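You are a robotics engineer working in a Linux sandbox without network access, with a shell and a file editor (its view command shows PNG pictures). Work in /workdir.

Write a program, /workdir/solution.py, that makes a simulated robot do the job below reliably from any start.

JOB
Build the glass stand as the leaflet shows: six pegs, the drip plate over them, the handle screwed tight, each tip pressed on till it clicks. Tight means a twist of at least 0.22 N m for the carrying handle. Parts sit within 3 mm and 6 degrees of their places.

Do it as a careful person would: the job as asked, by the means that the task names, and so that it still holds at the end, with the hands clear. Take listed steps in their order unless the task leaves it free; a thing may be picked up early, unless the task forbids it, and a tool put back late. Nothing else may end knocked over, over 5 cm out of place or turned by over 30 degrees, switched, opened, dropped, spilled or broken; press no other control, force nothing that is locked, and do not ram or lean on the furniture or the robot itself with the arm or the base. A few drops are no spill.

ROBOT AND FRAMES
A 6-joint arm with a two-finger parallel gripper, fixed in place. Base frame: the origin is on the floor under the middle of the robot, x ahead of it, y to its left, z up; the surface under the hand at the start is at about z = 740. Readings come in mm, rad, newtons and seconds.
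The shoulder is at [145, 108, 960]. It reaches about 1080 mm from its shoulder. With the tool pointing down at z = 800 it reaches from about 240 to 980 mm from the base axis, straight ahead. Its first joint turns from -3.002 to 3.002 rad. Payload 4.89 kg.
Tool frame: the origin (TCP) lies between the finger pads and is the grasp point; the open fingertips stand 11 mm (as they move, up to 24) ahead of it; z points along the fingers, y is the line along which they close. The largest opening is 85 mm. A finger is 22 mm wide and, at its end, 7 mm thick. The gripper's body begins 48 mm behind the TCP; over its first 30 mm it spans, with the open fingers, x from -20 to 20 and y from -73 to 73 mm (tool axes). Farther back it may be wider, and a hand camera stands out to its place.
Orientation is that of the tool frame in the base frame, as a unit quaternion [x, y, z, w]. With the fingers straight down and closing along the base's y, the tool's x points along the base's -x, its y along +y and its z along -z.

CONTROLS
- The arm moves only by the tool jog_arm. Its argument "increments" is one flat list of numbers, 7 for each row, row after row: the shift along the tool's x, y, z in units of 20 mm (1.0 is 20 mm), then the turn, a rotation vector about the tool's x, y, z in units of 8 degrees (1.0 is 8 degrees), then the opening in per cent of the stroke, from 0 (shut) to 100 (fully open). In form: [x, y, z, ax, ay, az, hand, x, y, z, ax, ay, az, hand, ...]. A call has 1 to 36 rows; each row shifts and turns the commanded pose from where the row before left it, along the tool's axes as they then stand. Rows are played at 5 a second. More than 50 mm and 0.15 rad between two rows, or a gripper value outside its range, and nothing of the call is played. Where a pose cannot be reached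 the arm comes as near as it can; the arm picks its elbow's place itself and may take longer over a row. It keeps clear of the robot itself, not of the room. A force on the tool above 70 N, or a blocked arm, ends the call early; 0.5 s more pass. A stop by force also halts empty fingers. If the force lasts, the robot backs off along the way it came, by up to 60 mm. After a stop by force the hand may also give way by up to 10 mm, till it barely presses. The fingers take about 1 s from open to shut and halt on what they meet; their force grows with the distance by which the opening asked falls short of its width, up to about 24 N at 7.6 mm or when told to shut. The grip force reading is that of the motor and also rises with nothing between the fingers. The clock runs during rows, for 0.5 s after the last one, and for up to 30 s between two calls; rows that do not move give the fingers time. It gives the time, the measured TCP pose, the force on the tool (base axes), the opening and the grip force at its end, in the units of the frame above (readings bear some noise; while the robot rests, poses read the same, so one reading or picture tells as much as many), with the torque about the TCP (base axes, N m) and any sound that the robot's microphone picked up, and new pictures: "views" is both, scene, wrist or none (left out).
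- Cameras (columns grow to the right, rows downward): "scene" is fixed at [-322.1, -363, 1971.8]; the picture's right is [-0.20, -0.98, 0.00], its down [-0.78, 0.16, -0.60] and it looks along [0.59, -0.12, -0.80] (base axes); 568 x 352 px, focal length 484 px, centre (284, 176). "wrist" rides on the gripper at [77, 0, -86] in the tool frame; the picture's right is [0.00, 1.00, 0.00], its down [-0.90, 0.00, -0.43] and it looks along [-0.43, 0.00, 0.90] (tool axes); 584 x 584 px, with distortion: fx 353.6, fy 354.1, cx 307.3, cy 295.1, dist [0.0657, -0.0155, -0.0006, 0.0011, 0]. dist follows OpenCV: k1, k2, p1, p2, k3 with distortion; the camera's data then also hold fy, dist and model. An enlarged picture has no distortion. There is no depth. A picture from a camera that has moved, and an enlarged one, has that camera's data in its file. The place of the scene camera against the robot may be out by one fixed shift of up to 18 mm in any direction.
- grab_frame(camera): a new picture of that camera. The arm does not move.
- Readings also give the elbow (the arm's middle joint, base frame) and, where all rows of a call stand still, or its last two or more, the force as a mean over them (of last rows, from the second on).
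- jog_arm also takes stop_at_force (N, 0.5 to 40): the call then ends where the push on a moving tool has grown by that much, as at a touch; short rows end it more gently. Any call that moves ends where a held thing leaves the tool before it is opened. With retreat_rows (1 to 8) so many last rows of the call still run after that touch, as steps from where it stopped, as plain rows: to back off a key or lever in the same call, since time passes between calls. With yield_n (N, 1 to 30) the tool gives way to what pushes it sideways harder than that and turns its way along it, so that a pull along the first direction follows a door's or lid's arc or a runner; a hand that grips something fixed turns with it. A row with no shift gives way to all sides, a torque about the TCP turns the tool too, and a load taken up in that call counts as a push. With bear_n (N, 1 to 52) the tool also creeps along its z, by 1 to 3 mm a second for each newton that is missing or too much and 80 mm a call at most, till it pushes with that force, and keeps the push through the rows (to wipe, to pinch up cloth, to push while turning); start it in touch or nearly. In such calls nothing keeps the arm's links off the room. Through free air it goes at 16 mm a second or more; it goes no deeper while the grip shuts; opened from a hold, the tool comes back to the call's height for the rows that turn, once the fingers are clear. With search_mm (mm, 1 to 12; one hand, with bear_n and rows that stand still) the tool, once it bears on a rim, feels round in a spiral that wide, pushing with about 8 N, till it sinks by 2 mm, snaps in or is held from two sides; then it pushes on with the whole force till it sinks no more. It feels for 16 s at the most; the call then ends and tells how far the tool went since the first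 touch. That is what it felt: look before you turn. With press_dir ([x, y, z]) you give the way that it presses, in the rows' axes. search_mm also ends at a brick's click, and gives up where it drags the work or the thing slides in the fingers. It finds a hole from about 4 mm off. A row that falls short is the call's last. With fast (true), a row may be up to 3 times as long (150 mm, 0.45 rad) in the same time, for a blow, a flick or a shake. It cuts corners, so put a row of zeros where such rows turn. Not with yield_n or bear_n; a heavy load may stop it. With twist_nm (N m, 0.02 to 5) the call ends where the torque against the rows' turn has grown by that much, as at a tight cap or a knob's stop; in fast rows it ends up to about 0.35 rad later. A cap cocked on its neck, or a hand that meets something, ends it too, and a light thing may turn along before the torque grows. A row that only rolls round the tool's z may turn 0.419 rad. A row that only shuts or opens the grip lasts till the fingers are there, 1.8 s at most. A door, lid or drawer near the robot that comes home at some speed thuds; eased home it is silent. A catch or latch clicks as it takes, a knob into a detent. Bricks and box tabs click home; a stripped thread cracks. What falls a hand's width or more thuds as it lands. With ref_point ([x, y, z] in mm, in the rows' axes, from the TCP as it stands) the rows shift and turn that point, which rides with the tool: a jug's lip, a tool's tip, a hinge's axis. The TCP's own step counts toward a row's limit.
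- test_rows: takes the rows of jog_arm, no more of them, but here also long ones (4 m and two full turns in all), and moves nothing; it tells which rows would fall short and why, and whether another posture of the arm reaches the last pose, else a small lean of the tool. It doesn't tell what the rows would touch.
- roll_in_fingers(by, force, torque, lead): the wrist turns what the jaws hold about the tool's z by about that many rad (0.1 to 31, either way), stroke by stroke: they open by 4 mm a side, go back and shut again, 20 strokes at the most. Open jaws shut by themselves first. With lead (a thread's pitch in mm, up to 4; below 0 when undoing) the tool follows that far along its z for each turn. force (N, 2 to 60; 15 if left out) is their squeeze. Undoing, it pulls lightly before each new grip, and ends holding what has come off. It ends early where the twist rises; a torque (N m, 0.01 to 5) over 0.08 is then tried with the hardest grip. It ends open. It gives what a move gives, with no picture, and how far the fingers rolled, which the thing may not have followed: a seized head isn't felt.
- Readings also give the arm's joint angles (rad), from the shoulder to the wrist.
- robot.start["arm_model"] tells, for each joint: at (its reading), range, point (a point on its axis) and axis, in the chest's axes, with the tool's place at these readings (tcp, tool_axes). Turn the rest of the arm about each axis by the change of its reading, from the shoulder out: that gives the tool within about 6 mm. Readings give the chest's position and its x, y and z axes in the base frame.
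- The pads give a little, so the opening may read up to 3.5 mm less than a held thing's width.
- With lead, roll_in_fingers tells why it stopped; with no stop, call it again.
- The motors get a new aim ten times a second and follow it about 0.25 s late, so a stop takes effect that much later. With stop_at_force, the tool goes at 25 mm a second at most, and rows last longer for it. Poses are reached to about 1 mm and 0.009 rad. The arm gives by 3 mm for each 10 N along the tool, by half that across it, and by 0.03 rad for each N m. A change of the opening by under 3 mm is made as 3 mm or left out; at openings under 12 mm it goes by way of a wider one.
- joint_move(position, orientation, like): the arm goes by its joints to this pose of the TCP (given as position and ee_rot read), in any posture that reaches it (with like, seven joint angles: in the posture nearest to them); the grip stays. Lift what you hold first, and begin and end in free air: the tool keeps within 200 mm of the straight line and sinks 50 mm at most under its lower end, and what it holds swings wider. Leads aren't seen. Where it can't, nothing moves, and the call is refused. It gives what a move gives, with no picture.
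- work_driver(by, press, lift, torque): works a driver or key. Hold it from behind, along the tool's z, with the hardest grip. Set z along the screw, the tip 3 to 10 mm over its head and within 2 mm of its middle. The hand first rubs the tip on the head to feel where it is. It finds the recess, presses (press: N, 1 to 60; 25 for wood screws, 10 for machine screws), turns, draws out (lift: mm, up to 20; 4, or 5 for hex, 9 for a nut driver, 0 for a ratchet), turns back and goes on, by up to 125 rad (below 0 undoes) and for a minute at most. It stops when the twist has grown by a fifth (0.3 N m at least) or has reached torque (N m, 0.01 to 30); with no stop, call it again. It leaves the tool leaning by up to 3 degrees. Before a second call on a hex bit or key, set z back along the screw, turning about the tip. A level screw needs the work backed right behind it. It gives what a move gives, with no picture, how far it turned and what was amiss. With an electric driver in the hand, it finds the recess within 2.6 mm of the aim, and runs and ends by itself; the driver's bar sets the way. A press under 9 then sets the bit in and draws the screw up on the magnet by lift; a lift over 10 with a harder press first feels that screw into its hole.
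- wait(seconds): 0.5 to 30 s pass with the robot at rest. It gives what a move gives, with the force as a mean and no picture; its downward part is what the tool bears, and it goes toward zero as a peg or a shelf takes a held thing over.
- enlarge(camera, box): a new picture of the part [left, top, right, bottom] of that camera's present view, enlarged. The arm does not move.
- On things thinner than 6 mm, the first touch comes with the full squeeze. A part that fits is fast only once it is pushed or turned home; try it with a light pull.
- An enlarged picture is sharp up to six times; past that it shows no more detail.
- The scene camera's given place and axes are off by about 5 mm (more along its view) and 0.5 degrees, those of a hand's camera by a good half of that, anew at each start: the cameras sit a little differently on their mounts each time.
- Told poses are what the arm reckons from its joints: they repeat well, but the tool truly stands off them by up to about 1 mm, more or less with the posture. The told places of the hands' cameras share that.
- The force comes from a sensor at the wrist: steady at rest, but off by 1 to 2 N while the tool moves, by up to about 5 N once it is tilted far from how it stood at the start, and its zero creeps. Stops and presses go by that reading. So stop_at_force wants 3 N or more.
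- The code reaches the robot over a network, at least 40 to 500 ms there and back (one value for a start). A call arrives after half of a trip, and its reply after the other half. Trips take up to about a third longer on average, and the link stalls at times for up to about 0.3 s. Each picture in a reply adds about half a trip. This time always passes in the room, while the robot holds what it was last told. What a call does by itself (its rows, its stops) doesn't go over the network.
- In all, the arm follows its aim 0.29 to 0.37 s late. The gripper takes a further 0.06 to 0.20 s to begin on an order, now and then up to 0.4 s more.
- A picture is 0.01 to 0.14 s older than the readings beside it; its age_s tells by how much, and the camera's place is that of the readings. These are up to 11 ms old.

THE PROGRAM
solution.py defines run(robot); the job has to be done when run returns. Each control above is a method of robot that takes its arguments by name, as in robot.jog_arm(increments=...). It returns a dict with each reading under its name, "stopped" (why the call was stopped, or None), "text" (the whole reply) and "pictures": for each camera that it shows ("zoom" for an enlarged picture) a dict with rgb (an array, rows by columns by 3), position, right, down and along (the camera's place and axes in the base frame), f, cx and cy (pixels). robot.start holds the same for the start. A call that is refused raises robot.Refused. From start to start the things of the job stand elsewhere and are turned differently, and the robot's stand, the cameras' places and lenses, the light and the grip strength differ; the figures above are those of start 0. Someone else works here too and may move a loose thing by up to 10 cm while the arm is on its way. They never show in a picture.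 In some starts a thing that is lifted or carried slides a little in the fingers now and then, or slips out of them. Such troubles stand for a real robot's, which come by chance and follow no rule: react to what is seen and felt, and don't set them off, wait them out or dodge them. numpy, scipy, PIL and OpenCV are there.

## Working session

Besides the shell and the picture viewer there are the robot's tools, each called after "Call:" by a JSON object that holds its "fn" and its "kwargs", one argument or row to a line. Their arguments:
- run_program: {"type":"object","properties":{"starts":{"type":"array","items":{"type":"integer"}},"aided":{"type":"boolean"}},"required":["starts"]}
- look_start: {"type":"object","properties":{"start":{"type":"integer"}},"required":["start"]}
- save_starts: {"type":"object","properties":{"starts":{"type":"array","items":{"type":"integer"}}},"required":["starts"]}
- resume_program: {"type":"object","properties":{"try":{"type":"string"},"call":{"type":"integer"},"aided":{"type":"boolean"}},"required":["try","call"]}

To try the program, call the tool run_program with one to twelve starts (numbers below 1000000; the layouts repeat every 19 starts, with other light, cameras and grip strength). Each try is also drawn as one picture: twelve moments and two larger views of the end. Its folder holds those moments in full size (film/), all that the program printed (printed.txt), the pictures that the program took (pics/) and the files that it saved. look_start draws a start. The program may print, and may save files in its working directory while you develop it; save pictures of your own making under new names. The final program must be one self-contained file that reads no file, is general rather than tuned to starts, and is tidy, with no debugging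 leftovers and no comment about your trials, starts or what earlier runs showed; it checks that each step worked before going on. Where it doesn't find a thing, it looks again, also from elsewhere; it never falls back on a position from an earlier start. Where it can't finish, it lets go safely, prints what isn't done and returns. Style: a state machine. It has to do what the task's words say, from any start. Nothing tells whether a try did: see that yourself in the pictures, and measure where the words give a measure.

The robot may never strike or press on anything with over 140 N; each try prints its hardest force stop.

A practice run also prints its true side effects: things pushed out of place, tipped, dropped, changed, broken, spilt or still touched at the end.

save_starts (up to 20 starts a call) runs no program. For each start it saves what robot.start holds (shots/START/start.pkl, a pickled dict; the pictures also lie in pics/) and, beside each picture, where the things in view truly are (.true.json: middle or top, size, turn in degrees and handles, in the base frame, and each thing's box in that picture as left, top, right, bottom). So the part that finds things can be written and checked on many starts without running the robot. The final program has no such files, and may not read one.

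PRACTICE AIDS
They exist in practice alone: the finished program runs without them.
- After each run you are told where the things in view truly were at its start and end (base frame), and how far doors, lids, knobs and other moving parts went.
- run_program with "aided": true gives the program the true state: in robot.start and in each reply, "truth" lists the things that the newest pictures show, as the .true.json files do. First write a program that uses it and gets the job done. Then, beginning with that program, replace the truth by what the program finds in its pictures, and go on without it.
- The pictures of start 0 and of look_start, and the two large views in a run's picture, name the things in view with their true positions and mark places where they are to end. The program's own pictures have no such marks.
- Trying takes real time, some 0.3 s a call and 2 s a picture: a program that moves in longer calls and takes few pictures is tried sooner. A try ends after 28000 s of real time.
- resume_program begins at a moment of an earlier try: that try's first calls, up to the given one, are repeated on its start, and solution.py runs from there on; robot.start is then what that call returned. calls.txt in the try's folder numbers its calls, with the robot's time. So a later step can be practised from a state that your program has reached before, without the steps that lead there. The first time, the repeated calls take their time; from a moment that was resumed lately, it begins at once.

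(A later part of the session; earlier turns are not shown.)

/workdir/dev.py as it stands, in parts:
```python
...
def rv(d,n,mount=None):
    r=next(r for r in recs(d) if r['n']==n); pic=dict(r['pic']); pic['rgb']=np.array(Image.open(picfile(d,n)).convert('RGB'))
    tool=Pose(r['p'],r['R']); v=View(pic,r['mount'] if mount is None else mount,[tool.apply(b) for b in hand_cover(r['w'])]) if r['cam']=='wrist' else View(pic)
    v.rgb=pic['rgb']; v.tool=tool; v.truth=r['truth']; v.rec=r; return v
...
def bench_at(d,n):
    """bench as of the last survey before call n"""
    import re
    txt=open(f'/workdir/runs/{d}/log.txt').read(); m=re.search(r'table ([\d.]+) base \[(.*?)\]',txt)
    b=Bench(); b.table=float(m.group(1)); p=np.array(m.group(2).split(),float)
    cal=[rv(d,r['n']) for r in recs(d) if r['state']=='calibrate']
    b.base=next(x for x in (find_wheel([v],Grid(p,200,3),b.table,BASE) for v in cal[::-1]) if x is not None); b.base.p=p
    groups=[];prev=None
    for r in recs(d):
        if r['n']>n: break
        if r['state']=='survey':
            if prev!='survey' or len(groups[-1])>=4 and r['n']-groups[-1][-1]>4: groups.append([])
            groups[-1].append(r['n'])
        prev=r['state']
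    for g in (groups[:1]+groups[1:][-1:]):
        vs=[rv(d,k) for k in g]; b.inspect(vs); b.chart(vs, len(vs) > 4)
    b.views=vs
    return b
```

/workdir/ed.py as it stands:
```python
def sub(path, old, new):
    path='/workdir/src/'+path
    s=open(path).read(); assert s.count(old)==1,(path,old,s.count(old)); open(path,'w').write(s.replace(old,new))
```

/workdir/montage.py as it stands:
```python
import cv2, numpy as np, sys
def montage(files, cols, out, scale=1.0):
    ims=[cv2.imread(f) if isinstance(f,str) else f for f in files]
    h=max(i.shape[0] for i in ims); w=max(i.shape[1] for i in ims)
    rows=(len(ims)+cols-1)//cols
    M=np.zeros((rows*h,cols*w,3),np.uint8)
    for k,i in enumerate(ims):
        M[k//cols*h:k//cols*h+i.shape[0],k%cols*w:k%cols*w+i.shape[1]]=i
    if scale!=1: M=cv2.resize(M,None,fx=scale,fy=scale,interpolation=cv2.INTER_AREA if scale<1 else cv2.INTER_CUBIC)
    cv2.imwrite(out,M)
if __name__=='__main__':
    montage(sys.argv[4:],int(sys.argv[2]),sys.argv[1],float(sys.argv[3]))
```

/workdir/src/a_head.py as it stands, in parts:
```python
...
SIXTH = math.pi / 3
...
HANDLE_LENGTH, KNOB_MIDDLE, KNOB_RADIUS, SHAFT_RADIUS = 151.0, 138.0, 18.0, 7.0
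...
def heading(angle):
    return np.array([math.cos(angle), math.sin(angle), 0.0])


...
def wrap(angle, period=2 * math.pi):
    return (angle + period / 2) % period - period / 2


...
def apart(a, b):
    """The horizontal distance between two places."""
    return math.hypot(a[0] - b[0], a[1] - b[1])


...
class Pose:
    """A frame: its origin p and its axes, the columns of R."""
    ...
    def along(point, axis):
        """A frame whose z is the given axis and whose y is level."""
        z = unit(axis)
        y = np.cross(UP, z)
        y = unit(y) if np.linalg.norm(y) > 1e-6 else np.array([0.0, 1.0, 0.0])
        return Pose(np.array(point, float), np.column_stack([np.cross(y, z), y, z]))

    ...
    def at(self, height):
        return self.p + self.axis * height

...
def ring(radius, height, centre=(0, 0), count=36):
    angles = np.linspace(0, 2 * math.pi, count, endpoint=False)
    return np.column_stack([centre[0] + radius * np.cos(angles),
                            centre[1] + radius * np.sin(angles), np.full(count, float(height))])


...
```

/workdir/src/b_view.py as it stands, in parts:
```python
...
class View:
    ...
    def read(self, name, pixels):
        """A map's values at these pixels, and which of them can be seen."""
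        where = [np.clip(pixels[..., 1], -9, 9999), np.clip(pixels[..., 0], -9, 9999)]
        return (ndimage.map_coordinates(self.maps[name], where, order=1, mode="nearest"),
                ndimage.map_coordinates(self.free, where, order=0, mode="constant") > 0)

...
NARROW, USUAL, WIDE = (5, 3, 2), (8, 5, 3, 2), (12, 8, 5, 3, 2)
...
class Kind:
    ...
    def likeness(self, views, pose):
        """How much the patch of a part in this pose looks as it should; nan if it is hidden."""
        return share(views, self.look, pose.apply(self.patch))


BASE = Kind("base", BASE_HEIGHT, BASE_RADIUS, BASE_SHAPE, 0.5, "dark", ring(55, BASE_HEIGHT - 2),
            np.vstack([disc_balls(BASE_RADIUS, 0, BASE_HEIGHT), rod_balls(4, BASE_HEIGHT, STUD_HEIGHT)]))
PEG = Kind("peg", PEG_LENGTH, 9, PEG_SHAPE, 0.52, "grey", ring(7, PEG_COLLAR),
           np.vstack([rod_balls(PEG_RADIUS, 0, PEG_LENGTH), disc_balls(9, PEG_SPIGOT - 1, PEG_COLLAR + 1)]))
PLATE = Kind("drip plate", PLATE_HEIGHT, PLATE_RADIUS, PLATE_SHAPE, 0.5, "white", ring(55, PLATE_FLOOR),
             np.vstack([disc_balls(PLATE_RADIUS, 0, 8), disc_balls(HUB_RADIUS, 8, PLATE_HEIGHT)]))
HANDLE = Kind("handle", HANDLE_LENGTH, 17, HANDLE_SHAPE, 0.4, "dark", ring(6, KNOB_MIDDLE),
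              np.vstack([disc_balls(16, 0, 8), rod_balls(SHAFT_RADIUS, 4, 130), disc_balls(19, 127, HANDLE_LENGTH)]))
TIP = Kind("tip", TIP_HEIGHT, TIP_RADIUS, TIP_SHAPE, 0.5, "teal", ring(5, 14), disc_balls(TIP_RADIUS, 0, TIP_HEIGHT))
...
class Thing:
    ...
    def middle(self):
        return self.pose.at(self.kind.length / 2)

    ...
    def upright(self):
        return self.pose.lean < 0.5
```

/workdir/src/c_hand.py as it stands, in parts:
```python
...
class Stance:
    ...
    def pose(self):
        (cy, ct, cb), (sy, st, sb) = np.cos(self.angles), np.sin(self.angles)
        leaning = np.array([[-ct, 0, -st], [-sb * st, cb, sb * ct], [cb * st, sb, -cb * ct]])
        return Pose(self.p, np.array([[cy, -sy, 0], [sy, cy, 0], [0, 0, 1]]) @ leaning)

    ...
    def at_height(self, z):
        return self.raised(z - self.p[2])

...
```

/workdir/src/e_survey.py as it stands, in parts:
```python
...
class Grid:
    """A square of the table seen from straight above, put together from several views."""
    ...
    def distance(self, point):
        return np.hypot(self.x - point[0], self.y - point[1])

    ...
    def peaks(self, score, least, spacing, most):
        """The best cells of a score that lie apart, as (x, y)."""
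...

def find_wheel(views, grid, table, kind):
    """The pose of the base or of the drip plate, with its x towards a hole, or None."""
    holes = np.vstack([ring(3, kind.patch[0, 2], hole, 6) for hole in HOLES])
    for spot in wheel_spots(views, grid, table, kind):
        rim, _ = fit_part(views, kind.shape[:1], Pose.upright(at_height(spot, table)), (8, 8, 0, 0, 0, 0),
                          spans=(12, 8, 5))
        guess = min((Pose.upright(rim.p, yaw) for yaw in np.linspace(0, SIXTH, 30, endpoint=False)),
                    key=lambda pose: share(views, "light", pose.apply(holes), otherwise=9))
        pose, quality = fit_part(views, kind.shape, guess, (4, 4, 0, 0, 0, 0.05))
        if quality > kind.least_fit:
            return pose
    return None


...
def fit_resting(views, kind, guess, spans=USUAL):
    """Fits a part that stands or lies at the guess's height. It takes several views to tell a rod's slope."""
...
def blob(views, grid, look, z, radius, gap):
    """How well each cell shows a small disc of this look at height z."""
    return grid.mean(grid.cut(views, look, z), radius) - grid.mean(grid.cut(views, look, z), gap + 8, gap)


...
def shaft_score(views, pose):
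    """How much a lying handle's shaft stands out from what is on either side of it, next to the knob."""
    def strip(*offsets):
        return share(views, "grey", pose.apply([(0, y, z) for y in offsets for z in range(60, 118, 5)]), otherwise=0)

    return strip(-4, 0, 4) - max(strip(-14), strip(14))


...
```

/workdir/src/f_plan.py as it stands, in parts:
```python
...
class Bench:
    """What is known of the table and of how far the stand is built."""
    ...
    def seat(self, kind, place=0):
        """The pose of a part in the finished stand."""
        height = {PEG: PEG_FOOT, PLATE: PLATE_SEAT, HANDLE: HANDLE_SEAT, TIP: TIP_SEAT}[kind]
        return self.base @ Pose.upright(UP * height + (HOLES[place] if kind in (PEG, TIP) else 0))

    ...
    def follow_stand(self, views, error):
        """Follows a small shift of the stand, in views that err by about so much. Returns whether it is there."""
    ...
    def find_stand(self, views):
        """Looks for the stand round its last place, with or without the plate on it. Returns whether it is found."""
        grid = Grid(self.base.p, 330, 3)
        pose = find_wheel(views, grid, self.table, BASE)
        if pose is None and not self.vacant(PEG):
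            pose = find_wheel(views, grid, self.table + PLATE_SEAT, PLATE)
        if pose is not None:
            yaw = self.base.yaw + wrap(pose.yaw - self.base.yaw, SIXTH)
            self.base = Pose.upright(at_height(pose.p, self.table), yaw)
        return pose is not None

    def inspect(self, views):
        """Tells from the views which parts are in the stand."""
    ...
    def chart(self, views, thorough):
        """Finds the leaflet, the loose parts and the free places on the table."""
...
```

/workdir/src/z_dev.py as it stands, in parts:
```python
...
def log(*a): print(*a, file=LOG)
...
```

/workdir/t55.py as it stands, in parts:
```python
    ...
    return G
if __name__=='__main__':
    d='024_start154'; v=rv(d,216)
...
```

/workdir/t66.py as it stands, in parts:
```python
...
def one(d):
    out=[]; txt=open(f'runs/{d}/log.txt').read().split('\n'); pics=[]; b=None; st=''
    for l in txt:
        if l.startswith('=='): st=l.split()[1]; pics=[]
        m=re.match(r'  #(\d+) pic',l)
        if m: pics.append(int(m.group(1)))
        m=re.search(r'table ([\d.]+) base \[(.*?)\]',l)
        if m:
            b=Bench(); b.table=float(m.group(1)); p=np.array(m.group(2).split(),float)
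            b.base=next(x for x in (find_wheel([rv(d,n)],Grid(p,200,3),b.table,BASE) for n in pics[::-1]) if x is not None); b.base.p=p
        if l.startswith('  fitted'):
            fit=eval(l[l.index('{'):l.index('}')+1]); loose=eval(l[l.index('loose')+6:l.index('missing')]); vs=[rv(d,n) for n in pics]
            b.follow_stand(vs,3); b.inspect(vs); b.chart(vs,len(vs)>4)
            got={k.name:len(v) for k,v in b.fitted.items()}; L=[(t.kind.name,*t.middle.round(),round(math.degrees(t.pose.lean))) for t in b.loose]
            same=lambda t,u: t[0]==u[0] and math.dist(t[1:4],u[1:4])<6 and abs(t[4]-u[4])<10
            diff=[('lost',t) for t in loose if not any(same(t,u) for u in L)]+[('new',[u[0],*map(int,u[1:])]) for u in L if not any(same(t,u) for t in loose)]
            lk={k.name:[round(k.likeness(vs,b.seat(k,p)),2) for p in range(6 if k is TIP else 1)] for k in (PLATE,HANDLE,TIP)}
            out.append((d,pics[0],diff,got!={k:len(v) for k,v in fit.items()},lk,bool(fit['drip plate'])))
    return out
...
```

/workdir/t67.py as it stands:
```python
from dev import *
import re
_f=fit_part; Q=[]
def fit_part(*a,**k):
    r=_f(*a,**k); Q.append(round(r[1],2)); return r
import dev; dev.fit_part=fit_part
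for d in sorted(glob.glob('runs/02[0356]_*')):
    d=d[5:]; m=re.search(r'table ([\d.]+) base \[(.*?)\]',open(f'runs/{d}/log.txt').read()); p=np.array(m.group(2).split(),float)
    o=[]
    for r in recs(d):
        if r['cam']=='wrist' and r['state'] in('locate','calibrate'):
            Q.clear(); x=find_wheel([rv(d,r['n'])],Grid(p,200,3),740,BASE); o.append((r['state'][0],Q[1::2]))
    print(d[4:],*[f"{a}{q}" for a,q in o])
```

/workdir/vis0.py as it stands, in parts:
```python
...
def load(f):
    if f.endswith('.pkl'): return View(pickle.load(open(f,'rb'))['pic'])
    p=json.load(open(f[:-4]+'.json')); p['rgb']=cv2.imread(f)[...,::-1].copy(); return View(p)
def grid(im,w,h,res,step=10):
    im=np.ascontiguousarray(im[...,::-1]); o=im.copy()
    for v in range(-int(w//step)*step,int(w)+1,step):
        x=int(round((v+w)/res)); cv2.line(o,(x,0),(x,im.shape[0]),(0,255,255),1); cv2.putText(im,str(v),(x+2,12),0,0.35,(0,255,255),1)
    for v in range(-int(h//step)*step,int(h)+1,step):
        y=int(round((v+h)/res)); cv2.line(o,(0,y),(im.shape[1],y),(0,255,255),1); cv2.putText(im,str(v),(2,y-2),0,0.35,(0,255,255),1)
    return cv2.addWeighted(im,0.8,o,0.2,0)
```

```bash
cd /workdir && python3 - <<'E'
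from ed import sub
sub('e_survey.py','''def find_wheel(views, grid, table, kind):
    """The pose of the base or of the drip plate, with its x towards a hole, or None."""''','''def find_wheel(views, grid, table, kind):
    """The pose of the base or of the drip plate, with its x towards a hole, or None.

    Its height is left free in the fit, as that takes up an error in the camera's place.
    """''')
sub('e_survey.py','''(8, 8, 0, 0, 0, 0),''','''(8, 8, 4, 0, 0, 0),''')
sub('e_survey.py','''guess, (4, 4, 0, 0, 0, 0.05))
        if quality > kind.least_fit:
            return pose''','''guess, (4, 4, 4, 0, 0, 0.05))
        if quality > kind.least_fit:
            return Pose(at_height(pose.p, table), pose.R)''')
sub('f_plan.py','''            yaw = self.base.yaw + wrap(pose.yaw - self.base.yaw, SIXTH)
            self.base = Pose.upright(at_height(pose.p, self.table), yaw)''','''            yaw = self.base.yaw + wrap(pose.yaw - self.base.yaw, SIXTH)
            self.base = Pose.upright(at_height(pose.p, self.table), yaw)''')
E
python3 t67.py | cut -c1-60 | paste - - ; python3 - <<'E'
import glob,re,numpy as np,collections
Q=collections.defaultdict(list)
for d in sorted(glob.glob('/workdir/runs/02[0356]_*')):
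    st=''
    for l in open(d+'/log.txt'):
        if l.startswith('=='): st=l.split()[1]
        m=re.match(r'  fit (.*?) q([\d.]+)',l)
        if m and (d[14:17]!='026' or not st.startswith('set') or m.group(1)=='?'): Q[st,m.group(1)].append((float(m.group(2)),d[-3:]))
for k,v in Q.items(): print(k,len(v),sorted(v)[:5],np.median([x[0] for x in v]))
E
```

```text
start114 l[0.96] c[0.95] c[0.91] c[0.92] c[0.93] c[0.94]	start115 l[1.0] c[0.98] c[0.89] c[0.89] c[0.96] c[0.92]
start116 l[0.97] c[0.96] c[0.9] c[0.92] c[0.95] c[0.94]	start117 l[0.96] c[0.94] c[0.9] c[0.92] c[0.94] c[0.94]
start118 l[0.96] c[0.94] c[0.9] c[0.94] c[0.95] c[0.93]	start119 l[0.94] c[0.9] c[0.89] c[0.92] c[0.93] c[0.89]
start120 l[0.97] c[0.94] c[0.89] c[0.96] c[0.95] c[0.94]	start121 l[0.97] c[0.97] c[0.89] c[0.92] c[0.95] c[0.93]
start122 l[0.97] c[0.95] c[0.87] c[0.91] c[0.96] c[0.94]	start123 l[0.97] c[0.95] c[0.92] c[0.93] c[0.95] c[0.96]
start124 l[0.96] c[0.95] c[0.88] c[0.92] c[0.95] c[0.94]	start125 l[0.96] c[0.95] c[0.88] c[0.93] c[0.95] c[0.94]
start126 l[0.97] c[0.92] c[0.84] c[0.92] c[0.92] c[0.92]	start127 l[0.97] c[0.95] c[0.89] c[0.91] c[0.95] c[0.94]
start128 l[0.98] c[0.99] c[0.9] c[0.92] c[0.96] c[0.94]	start129 l[0.98] c[0.96] c[0.9] c[0.93] c[0.94] c[0.93]
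start130 l[0.97] c[0.96] c[0.91] c[0.93] c[0.93] c[0.95]	start131 l[0.94] c[0.94] c[0.79] c[0.93] c[0.93] c[0.91]
start132 l[0.99] c[0.96] c[0.92] c[0.92] c[0.95] c[0.92]	start141 l[0.96] c[0.92] c[0.89] c[0.92] c[0.95] c[0.94]
start155 l[0.97] c[0.97] c[0.83] c[0.94] c[0.96] c[0.91]	start156 l[0.96] c[0.93] c[0.89] c[0.93] c[0.93] c[0.96]
start157 l[0.96] c[0.92] c[0.89] c[0.89] c[0.92] c[0.94]	start158 l[0.99] c[0.96] c[0.94] c[0.92] c[0.95] c[0.94]
start159 l[0.95] c[0.93] c[0.92] c[0.92] c[0.95] c[0.95]	start160 l[0.95] c[0.93] c[0.87] c[0.94] c[0.95] c[0.94]
start161 l[0.97] c[0.95] c[0.89] c[0.89] c[0.95] c[0.94]	start162 l[0.99] c[0.98] c[0.86] c[0.9] c[0.96] c[0.92]
start163 l[0.97] c[1.0] c[0.89] c[0.92] c[0.95] c[0.92]	start164 l[0.98] c[0.98] c[0.89] c[0.89] c[0.95] c[0.92]
start165 l[0.97] c[0.94] c[0.88] c[0.92] c[0.93] c[0.92]	start166 l[0.95] c[0.94] c[0.86] c[0.93] c[0.95] c[0.94]
start167 l[0.98] c[0.99] c[0.92] c[0.92] c[0.96] c[0.94]	start168 l[0.96] c[0.97] c[0.88] c[0.92] c[0.94] c[0.92]
start169 l[0.96] c[0.97] c[0.83] c[0.91] c[0.94] c[0.93]	start170 l[0.96] c[0.92] c[0.89] c[0.92] c[0.94] c[0.97]
start171 l[0.97] c[0.95] c[0.9] c[0.92] c[0.95] c[0.91]	start172 l[0.94] c[0.94] c[0.89] c[0.92] c[0.94] c[0.92]
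start173 l[0.98] c[0.95] c[0.9] c[0.92] c[0.94] c[0.94]	start178 l[0.97] c[0.93] c[0.85] c[0.93] c[0.95] c[0.93]
start179 l[0.95] c[0.92] c[0.88] c[0.92] c[0.95] c[0.96]	start180 l[0.98] c[0.99] c[0.9] c[0.93] c[0.96] c[0.92]
('calibrate', 'base') 42 [(0.9, '155'), (0.91, '119'), (0.91, '157'), (0.92, '126'), (0.92, '131')] 0.93
('fetch', 'peg') 253 [(0.19, '158'), (0.78, '155'), (0.79, '163'), (0.8, '162'), (0.81, '119')] 0.87
('set_peg', 'peg') 180 [(0.75, '115'), (0.75, '130'), (0.77, '116'), (0.78, '127'), (0.79, '126')] 0.97
('set_peg', '?') 252 [(0.62, '163'), (0.63, '155'), (0.64, '156'), (0.66, '119'), (0.66, '125')] 0.85
('fetch', 'drip plate') 42 [(0.98, '118'), (0.98, '119'), (0.99, '131'), (1.0, '114'), (1.0, '115')] 1.0
('set_plate', 'drip plate') 30 [(0.72, '162'), (0.73, '118'), (0.73, '124'), (0.73, '160'), (0.73, '164')] 0.795
('fetch', 'handle') 100 [(0.44, '179'), (0.46, '141'), (0.48, '131'), (0.5, '124'), (0.5, '169')] 0.69
('set_down', 'handle') 35 [(0.47, '117'), (0.47, '123'), (0.52, '118'), (0.52, '128'), (0.54, '115')] 0.62
('set_handle', 'handle') 33 [(0.38, '159'), (0.42, '159'), (0.51, '121'), (0.52, '124'), (0.52, '126')] 0.58
('set_handle', '?') 44 [(0.64, '132'), (0.66, '131'), (0.66, '169'), (0.67, '119'), (0.67, '129')] 0.735
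('fetch', 'tip') 267 [(0.38, '173'), (0.48, '178'), (0.5, '122'), (0.54, '122'), (0.58, '122')] 1.0
('set_tip', 'tip') 180 [(0.59, '162'), (0.59, '163'), (0.6, '159'), (0.61, '121'), (0.64, '114')] 0.77
('set_tip', '?') 252 [(0.54, '115'), (0.57, '127'), (0.58, '166'), (0.58, '167'), (0.6, '117')] 0.76
```

```bash
cd /workdir && cat > t68.py <<'E'
# margins of the survey's thresholds
from t55 import *
import dev, collections
from multiprocessing import Pool
M=[]; CUR={}
_bf=dev.best_fits
def bf(kind,fits):
    out=_bf(kind,fits)
    for t in out: M.append((kind.name+' q true',next(q for p,q in fits if p is t.pose),CUR['d']))
    for p,q in fits:
        if all(apart(Thing(kind,p).middle,t.middle)>18 for t in out): M.append((kind.name+' q FALSE',q,CUR['d']))
    if kind is HANDLE:
        for t in out:
            M.append(('handle likeness',HANDLE.likeness(CUR['vs'],t.pose),CUR['d']))
            if not t.upright: M.append(('shaft',shaft_score(CUR['vs'],t.pose),CUR['d']))
    for t in out:
        S=[s for xy,s in CUR['peaks'] if apart(xy,t.pose.at(KNOB_MIDDLE) if kind is HANDLE else t.middle)<10]
        M.append((kind.name+' peak',max(S,default=-1),CUR['d']))
    CUR['peaks']=[]
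    return out
dev.best_fits=bf
_pk=Grid.peaks
def pk(self,score,*a):
    r=_pk(self,score,*a)
    CUR['peaks']+=[(xy,float(np.nanmax(score[self.distance(xy)<.1]))) for xy in r]
    return r
Grid.peaks=pk
_fp=dev.fit_part
def fp(views,pieces,guess,doubt,*a,**k):
    r=_fp(views,pieces,guess,doubt,*a,**k)
    if pieces is PLATE.shape and CUR.get('on'): M.append(('plate q',r[1],CUR['d'])); M.append(('plate peak',CUR['peaks'][0][1],CUR['d'])); CUR['peaks']=[]
    if doubt==(3,3,0,0,0,.03): M.append(('stand q'+CUR.get('tag',''),r[1],CUR['d']))
    if doubt==(1,1,0,.01,.01,0): CUR['hp'].append((r[1],apart(r[0].p,guess.p)))
    return r
dev.fit_part=fp
def one(d):
    M.clear(); CUR.update(d=d[4:],peaks=[],on=False); txt=open(f'runs/{d}/log.txt').read().split('\n'); pics=[]
    for l in txt:
        if l.startswith('=='): pics=[]
        m=re.match(r'  #(\d+) pic',l)
        if m: pics.append(int(m.group(1)))
        m=re.search(r'table ([\d.]+) base \[(.*?)\]',l)
        if m:
            b=Bench(); b.table=float(m.group(1)); p=np.array(m.group(2).split(),float)
            b.base=find_wheel([rv(d,pics[-1])],Grid(p,200,3),b.table,BASE); b.base.p=p; CUR['on']=True
        if l.startswith('  fitted'):
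            fit=eval(l[l.index('{'):l.index('}')+1]); loose=eval(l[l.index('loose')+6:l.index('missing')]); vs=CUR['vs']=[rv(d,n) for n in pics]
            CUR['hp']=[]; b.inspect(vs); CUR['tag']=' true'; b.follow_stand(vs,3); keep=b.base
            CUR['tag']=' FALSE'; b.base=Pose(keep.p+40*heading(len(pics)+pics[0]),keep.R); b.follow_stand(vs,3); b.base=keep
            for i,(q,e) in enumerate(CUR['hp']): M.append(('has_peg true' if i in b.fitted[PEG] else 'has_peg FALSE',q,d[4:]))
            CUR['peaks']=[]; b.chart(vs,len(vs)>4)
            got={k.name:len(v) for k,v in b.fitted.items()}; L=[(t.kind.name,*t.middle.round(),round(math.degrees(t.pose.lean))) for t in b.loose]
            same=lambda t,u: t[0]==u[0] and math.dist(t[1:4],u[1:4])<6 and abs(t[4]-u[4])<10
            diff=[('lost',t) for t in loose if not any(same(t,u) for u in L)]+[('new',[u[0],*map(int,u[1:])]) for u in L if not any(same(t,u) for t in loose)]
            if diff or got!={k:len(v) for k,v in fit.items()}: print(d,pics[0],diff,got)
            for k in (PLATE,HANDLE,TIP):
                for p in range(6 if k is TIP else 1):
                    if k is not HANDLE or b.fitted[PLATE]: M.append((f'inspect {k.name} '+('true' if p in b.fitted[k] else 'FALSE'),k.likeness(vs,b.seat(k,p)),d[4:]))
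            M.append(('leaflet',float(b.leaflet is not None),d[4:])); M.append(('spots',len(b.free_spots),d[4:]))
    return list(M)
if __name__=='__main__':
    with Pool(2) as p: O=sum(p.map(one,[d[5:] for d in sorted(glob.glob('runs/'+sys.argv[1]))],chunksize=1),[])
    pickle.dump(O,open('/tmp/t68.pkl','wb'))
    for k in sorted({o[0] for o in O}):
        v=sorted(((round(float(o[1]),2),o[2][5:]) for o in O if o[0]==k),reverse='FALSE' in k); print(f'{k:26}',len(v),'med',np.nanmedian([x[0] for x in v]),v[:4])
E
time python3 t68.py '02[0356]_*'
```

```text
025_start157 130 [('lost', ('handle', 429, -395, 756, 90)), ('new', ['handle', 431, -401, 759, 89])] {'peg': 6, 'drip plate': 0, 'handle': 0, 'tip': 0}
020_start119 166 [('lost', ('handle', 434, -402, 759, 89)), ('new', ['handle', 432, -396, 753, 93])] {'peg': 6, 'drip plate': 1, 'handle': 0, 'tip': 0}
020_start123 161 [('lost', ('handle', 365, -280, 758, 89)), ('new', ['handle', 362, -274, 754, 84])] {'peg': 6, 'drip plate': 1, 'handle': 0, 'tip': 0}
025_start158 30 [('lost', ('peg', 346, -695, 830, 0))] {'peg': 0, 'drip plate': 0, 'handle': 0, 'tip': 0}
handle likeness            176 med 0.96 [(0.62, '171'), (0.71, '180'), (0.71, '180'), (0.72, '164')]
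handle peak                176 med 0.755 [(-1.0, '118'), (-1.0, '118'), (-1.0, '118'), (-1.0, '121')]
handle q FALSE             1022 med 0.25 [(0.4, '180'), (0.4, '126'), (0.39, '180'), (0.39, '179')]
handle q true              176 med 0.74 [(0.4, '121'), (0.4, '164'), (0.41, '141'), (0.41, '158')]
has_peg FALSE              256 med 0.25 [(0.44, '161'), (0.42, '117'), (0.41, '155'), (0.38, '158')]
has_peg true               254 med 0.77 [(0.6, '164'), (0.66, '119'), (0.66, '119'), (0.66, '121')]
inspect drip plate FALSE   85 med 0.0 [(0.01, '125'), (0.0, '180'), (0.0, '180'), (0.0, '179')]
inspect drip plate true    140 med 0.75 [(0.66, '170'), (0.67, '160'), (0.68, '114'), (0.68, '127')]
inspect handle FALSE       51 med 0.0 [(0.02, '155'), (0.02, '117'), (0.01, '166'), (0.01, '166')]
inspect handle true        89 med 0.99 [(0.88, '125'), (0.88, '125'), (0.9, '123'), (0.9, '163')]
inspect tip FALSE          1084 med 0.0 [(0.0, '180'), (0.0, '180'), (0.0, '180'), (0.0, '180')]
inspect tip true           266 med 1.0 [(0.8, '180'), (0.88, '123'), (0.89, '122'), (0.89, '122')]
leaflet                    225 med 1.0 [(1.0, '114'), (1.0, '114'), (1.0, '114'), (1.0, '114')]
peg peak                   256 med 0.63 [(0.45, '162'), (0.46, '117'), (0.46, '124'), (0.46, '167')]
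peg q FALSE                24 med 0.2 [(0.38, '155'), (0.37, '156'), (0.31, '118'), (0.28, '178')]
peg q true                 256 med 0.81 [(0.64, '160'), (0.67, '131'), (0.69, '131'), (0.7, '116')]
plate peak                 85 med 0.79 [(0.68, '114'), (0.69, '114'), (0.71, '171'), (0.71, '171')]
plate q                    85 med 0.93 [(0.88, '171'), (0.89, '114'), (0.89, '171'), (0.9, '114')]
shaft                      140 med 0.83 [(0.03, '171'), (0.44, '121'), (0.51, '160'), (0.52, '126')]
spots                      225 med 353.0 [(281.0, '132'), (289.0, '141'), (291.0, '170'), (299.0, '122')]
stand q FALSE              225 med 0.16 [(0.65, '130'), (0.36, '178'), (0.35, '180'), (0.35, '172')]
stand q true               225 med 0.74 [(0.6, '130'), (0.61, '119'), (0.61, '130'), (0.62, '119')]
tip peak                   1084 med 1.0 [(0.52, '121'), (0.55, '178'), (0.57, '159'), (0.68, '169')]
tip q FALSE                1 med 0.0 [(0.0, '119')]
tip q true                 1084 med 1.0 [(0.79, '163'), (0.83, '155'), (0.83, '158'), (0.84, '120')]
real	3m57.443s
user	7m44.329s
sys	0m1.825s
```

```bash
cd /workdir && python3 - <<'E'
import pickle,numpy as np
O=pickle.load(open('/tmp/t68.pkl','rb'))
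tops=[];others=[];prev=None
for o in O:
    if o[0]=='handle q true': (others if prev=='handle q true' else tops).append((round(o[1],2),o[2][5:]))
    prev=o[0]
print(len(tops),sorted(tops)[:12]); print(len(others),sorted(others)[::-1][:12])
print(sorted(round(o[1],2) for o in O if o[0]=='handle peak' and o[1]>0)[:30])
E
```

```text
136 [(0.48, '119'), (0.57, '156'), (0.6, '123'), (0.61, '169'), (0.63, '156'), (0.63, '156'), (0.64, '131'), (0.64, '169'), (0.65, '158'), (0.65, '164'), (0.66, '123'), (0.66, '169')]
40 [(0.62, '122'), (0.57, '160'), (0.55, '171'), (0.55, '165'), (0.52, '161'), (0.52, '122'), (0.47, '156'), (0.47, '122'), (0.47, '121'), (0.46, '178'), (0.46, '118'), (0.45, '179')]
[0.45, 0.5, 0.52, 0.56, 0.63, 0.64, 0.64, 0.64, 0.64, 0.64, 0.64, 0.64, 0.65, 0.65, 0.65, 0.66, 0.66, 0.66, 0.66, 0.66, 0.67, 0.67, 0.67, 0.67, 0.67, 0.68, 0.68, 0.68, 0.68, 0.68]
```

```bash
cd /workdir && cat > t69.py <<'E'
from t55 import *
import dev
from multiprocessing import Pool
def one(d):
    out=[]; txt=open(f'runs/{d}/log.txt').read().split('\n'); pics=[]; S=[]
    def spy(views,grid,table,allowed):
        S.append((views,table,allowed)); raise StopAsyncIteration
    dev.find_handles=spy
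    for l in txt:
        if l.startswith('=='): pics=[]
        m=re.match(r'  #(\d+) pic',l)
        if m: pics.append(int(m.group(1)))
        m=re.search(r'table ([\d.]+) base \[(.*?)\]',l)
        if m:
            b=Bench(); b.table=float(m.group(1)); p=np.array(m.group(2).split(),float)
            b.base=find_wheel([rv(d,pics[-1])],Grid(p,200,3),b.table,BASE); b.base.p=p
        if l.startswith('  fitted'):
            loose=[t for t in eval(l[l.index('loose')+6:l.index('missing')]) if t[0]=='handle']
            if not loose: continue
            vs=[rv(d,n) for n in pics]; b.inspect(vs)
            try: b.chart(vs,False)
            except StopAsyncIteration: pass
            views,table,allowed=S.pop(); grid=Grid(b.base.p,620,2.5)
            def knobs(z): return [at_height(s,z) for s in grid.peaks(blob(views,grid,'black',z,12,25)*allowed,.3,30,4)]
            G=[Pose.upright(at_height(k,table)) for k in knobs(table+KNOB_MIDDLE)]
            G+=[max((Pose.along(k-a*KNOB_MIDDLE,a) for a in ring(1,0,count=120)),key=lambda p:shaft_score(views,p)) for k in knobs(table+KNOB_RADIUS)]
            F=[]
            for g in G:
                for sp in (NARROW,(5,4,3,2),USUAL,WIDE):
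                    p,q=fit_resting(views,HANDLE,g,sp); lk=HANDLE.likeness(views,p)
                    per=[HANDLE.likeness([v],p) for v in views]
                    F.append((len(sp)+sp[0],round(math.dist(p.at(75.5),loose[0][1:4]),1),round(q,2),round(lk,2),round(shaft_score(views,p),2),round(math.degrees(p.lean)),np.round(per,1).tolist()))
            out.append((d,pics[0],F))
    return out
if __name__=='__main__':
    with Pool(2) as p: O=sum(p.map(one,[d[5:] for d in sorted(glob.glob('runs/02[0356]_*'))],chunksize=1),[])
    pickle.dump(O,open('/tmp/t69.pkl','wb'))
E
time python3 t69.py; python3 - <<'E'
import pickle,numpy as np
O=pickle.load(open('/tmp/t69.pkl','rb'))
for sp in (8,9,12,17):
    T=[max([f[2] for f in F if f[1]<10 and f[0]==sp],default=0) for d,n,F in O]; print(sp,np.percentile(T,[0,2,10,50]))
ph=sorted(((f[2]*f[3],d[4:],f) for d,n,F in O for f in F if f[1]>=18 and f[3]>.6 and (f[5]<29 or f[4]>.4)),reverse=True)
for x in ph[:14]: print(x)
print('true, worst'); 
for x in sorted((max((f[2]*f[3],f) for f in F if f[1]<10),d[4:]) for d,n,F in O)[:6]: print(x)
E
```

```text
8 [0.44  0.57  0.635 0.73 ]
9 [0.46 0.6  0.65 0.74]
12 [0.45  0.594 0.66  0.76 ]
17 [0.49  0.594 0.66  0.76 ]
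(0.62, 'start122', (8, 553.2, 0.62, 1.0, 0.95, 86, [1.0, nan, nan, nan]))
(0.6013999999999999, 'start160', (12, 701.6, 0.62, 0.97, 0.58, 87, [1.0, nan, nan, nan]))
(0.5626, 'start160', (9, 701.9, 0.58, 0.97, 0.55, 88, [1.0, nan, nan, nan]))
(0.5529, 'start160', (17, 702.5, 0.57, 0.97, 0.51, 88, [1.0, nan, nan, nan]))
(0.55, 'start122', (9, 554.3, 0.55, 1.0, 0.96, 87, [1.0, nan, nan, nan]))
(0.54, 'start165', (8, 532.7, 0.54, 1.0, 0.93, 90, [1.0, nan, nan, nan]))
(0.53, 'start122', (12, 555.7, 0.53, 1.0, 0.95, 87, [1.0, nan, nan, nan]))
(0.52, 'start122', (17, 556.2, 0.52, 1.0, 0.93, 87, [1.0, nan, nan, nan]))
(0.5148, 'start161', (17, 463.3, 0.52, 0.99, -0.15, 0, [1.0, nan, nan, nan]))
(0.5148, 'start161', (12, 463.3, 0.52, 0.99, -0.15, 0, [1.0, nan, nan, nan]))
(0.51, 'start121', (12, 675.5, 0.51, 1.0, 0.48, 88, [1.0, nan, nan, nan]))
(0.5, 'start128', (8, 561.4, 0.5, 1.0, 0.59, 84, [nan, 1.0, nan, nan]))
(0.47, 'start156', (17, 660.1, 0.47, 1.0, -0.02, 0, [1.0, nan, nan, nan]))
(0.47, 'start156', (12, 659.8, 0.47, 1.0, -0.01, 0, [1.0, nan, nan, nan]))
true, worst
((0.4755999999999999, (17, 1.6, 0.58, 0.82, 0.34, 88, [nan, 1.0, 0.6, nan])), 'start156')
((0.48960000000000004, (17, 0.4, 0.68, 0.72, 0.85, 92, [nan, nan, 1.0, 0.4])), 'start164')
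((0.5312, (9, 2.8, 0.64, 0.83, 0.74, 86, [nan, 1.0, 0.7, nan])), 'start156')
((0.5412, (9, 3.4, 0.66, 0.82, 0.76, 87, [nan, 1.0, 0.6, nan])), 'start156')
((0.57, (9, 1.1, 0.6, 0.95, 0.76, 89, [nan, 1.0, 1.0, 0.9])), 'start169')
((0.5785, (12, 0.9, 0.65, 0.89, 0.83, 91, [0.9, 0.8, 1.0, nan])), 'start158')
real	3m55.601s
user	7m31.403s
sys	0m10.749s
```

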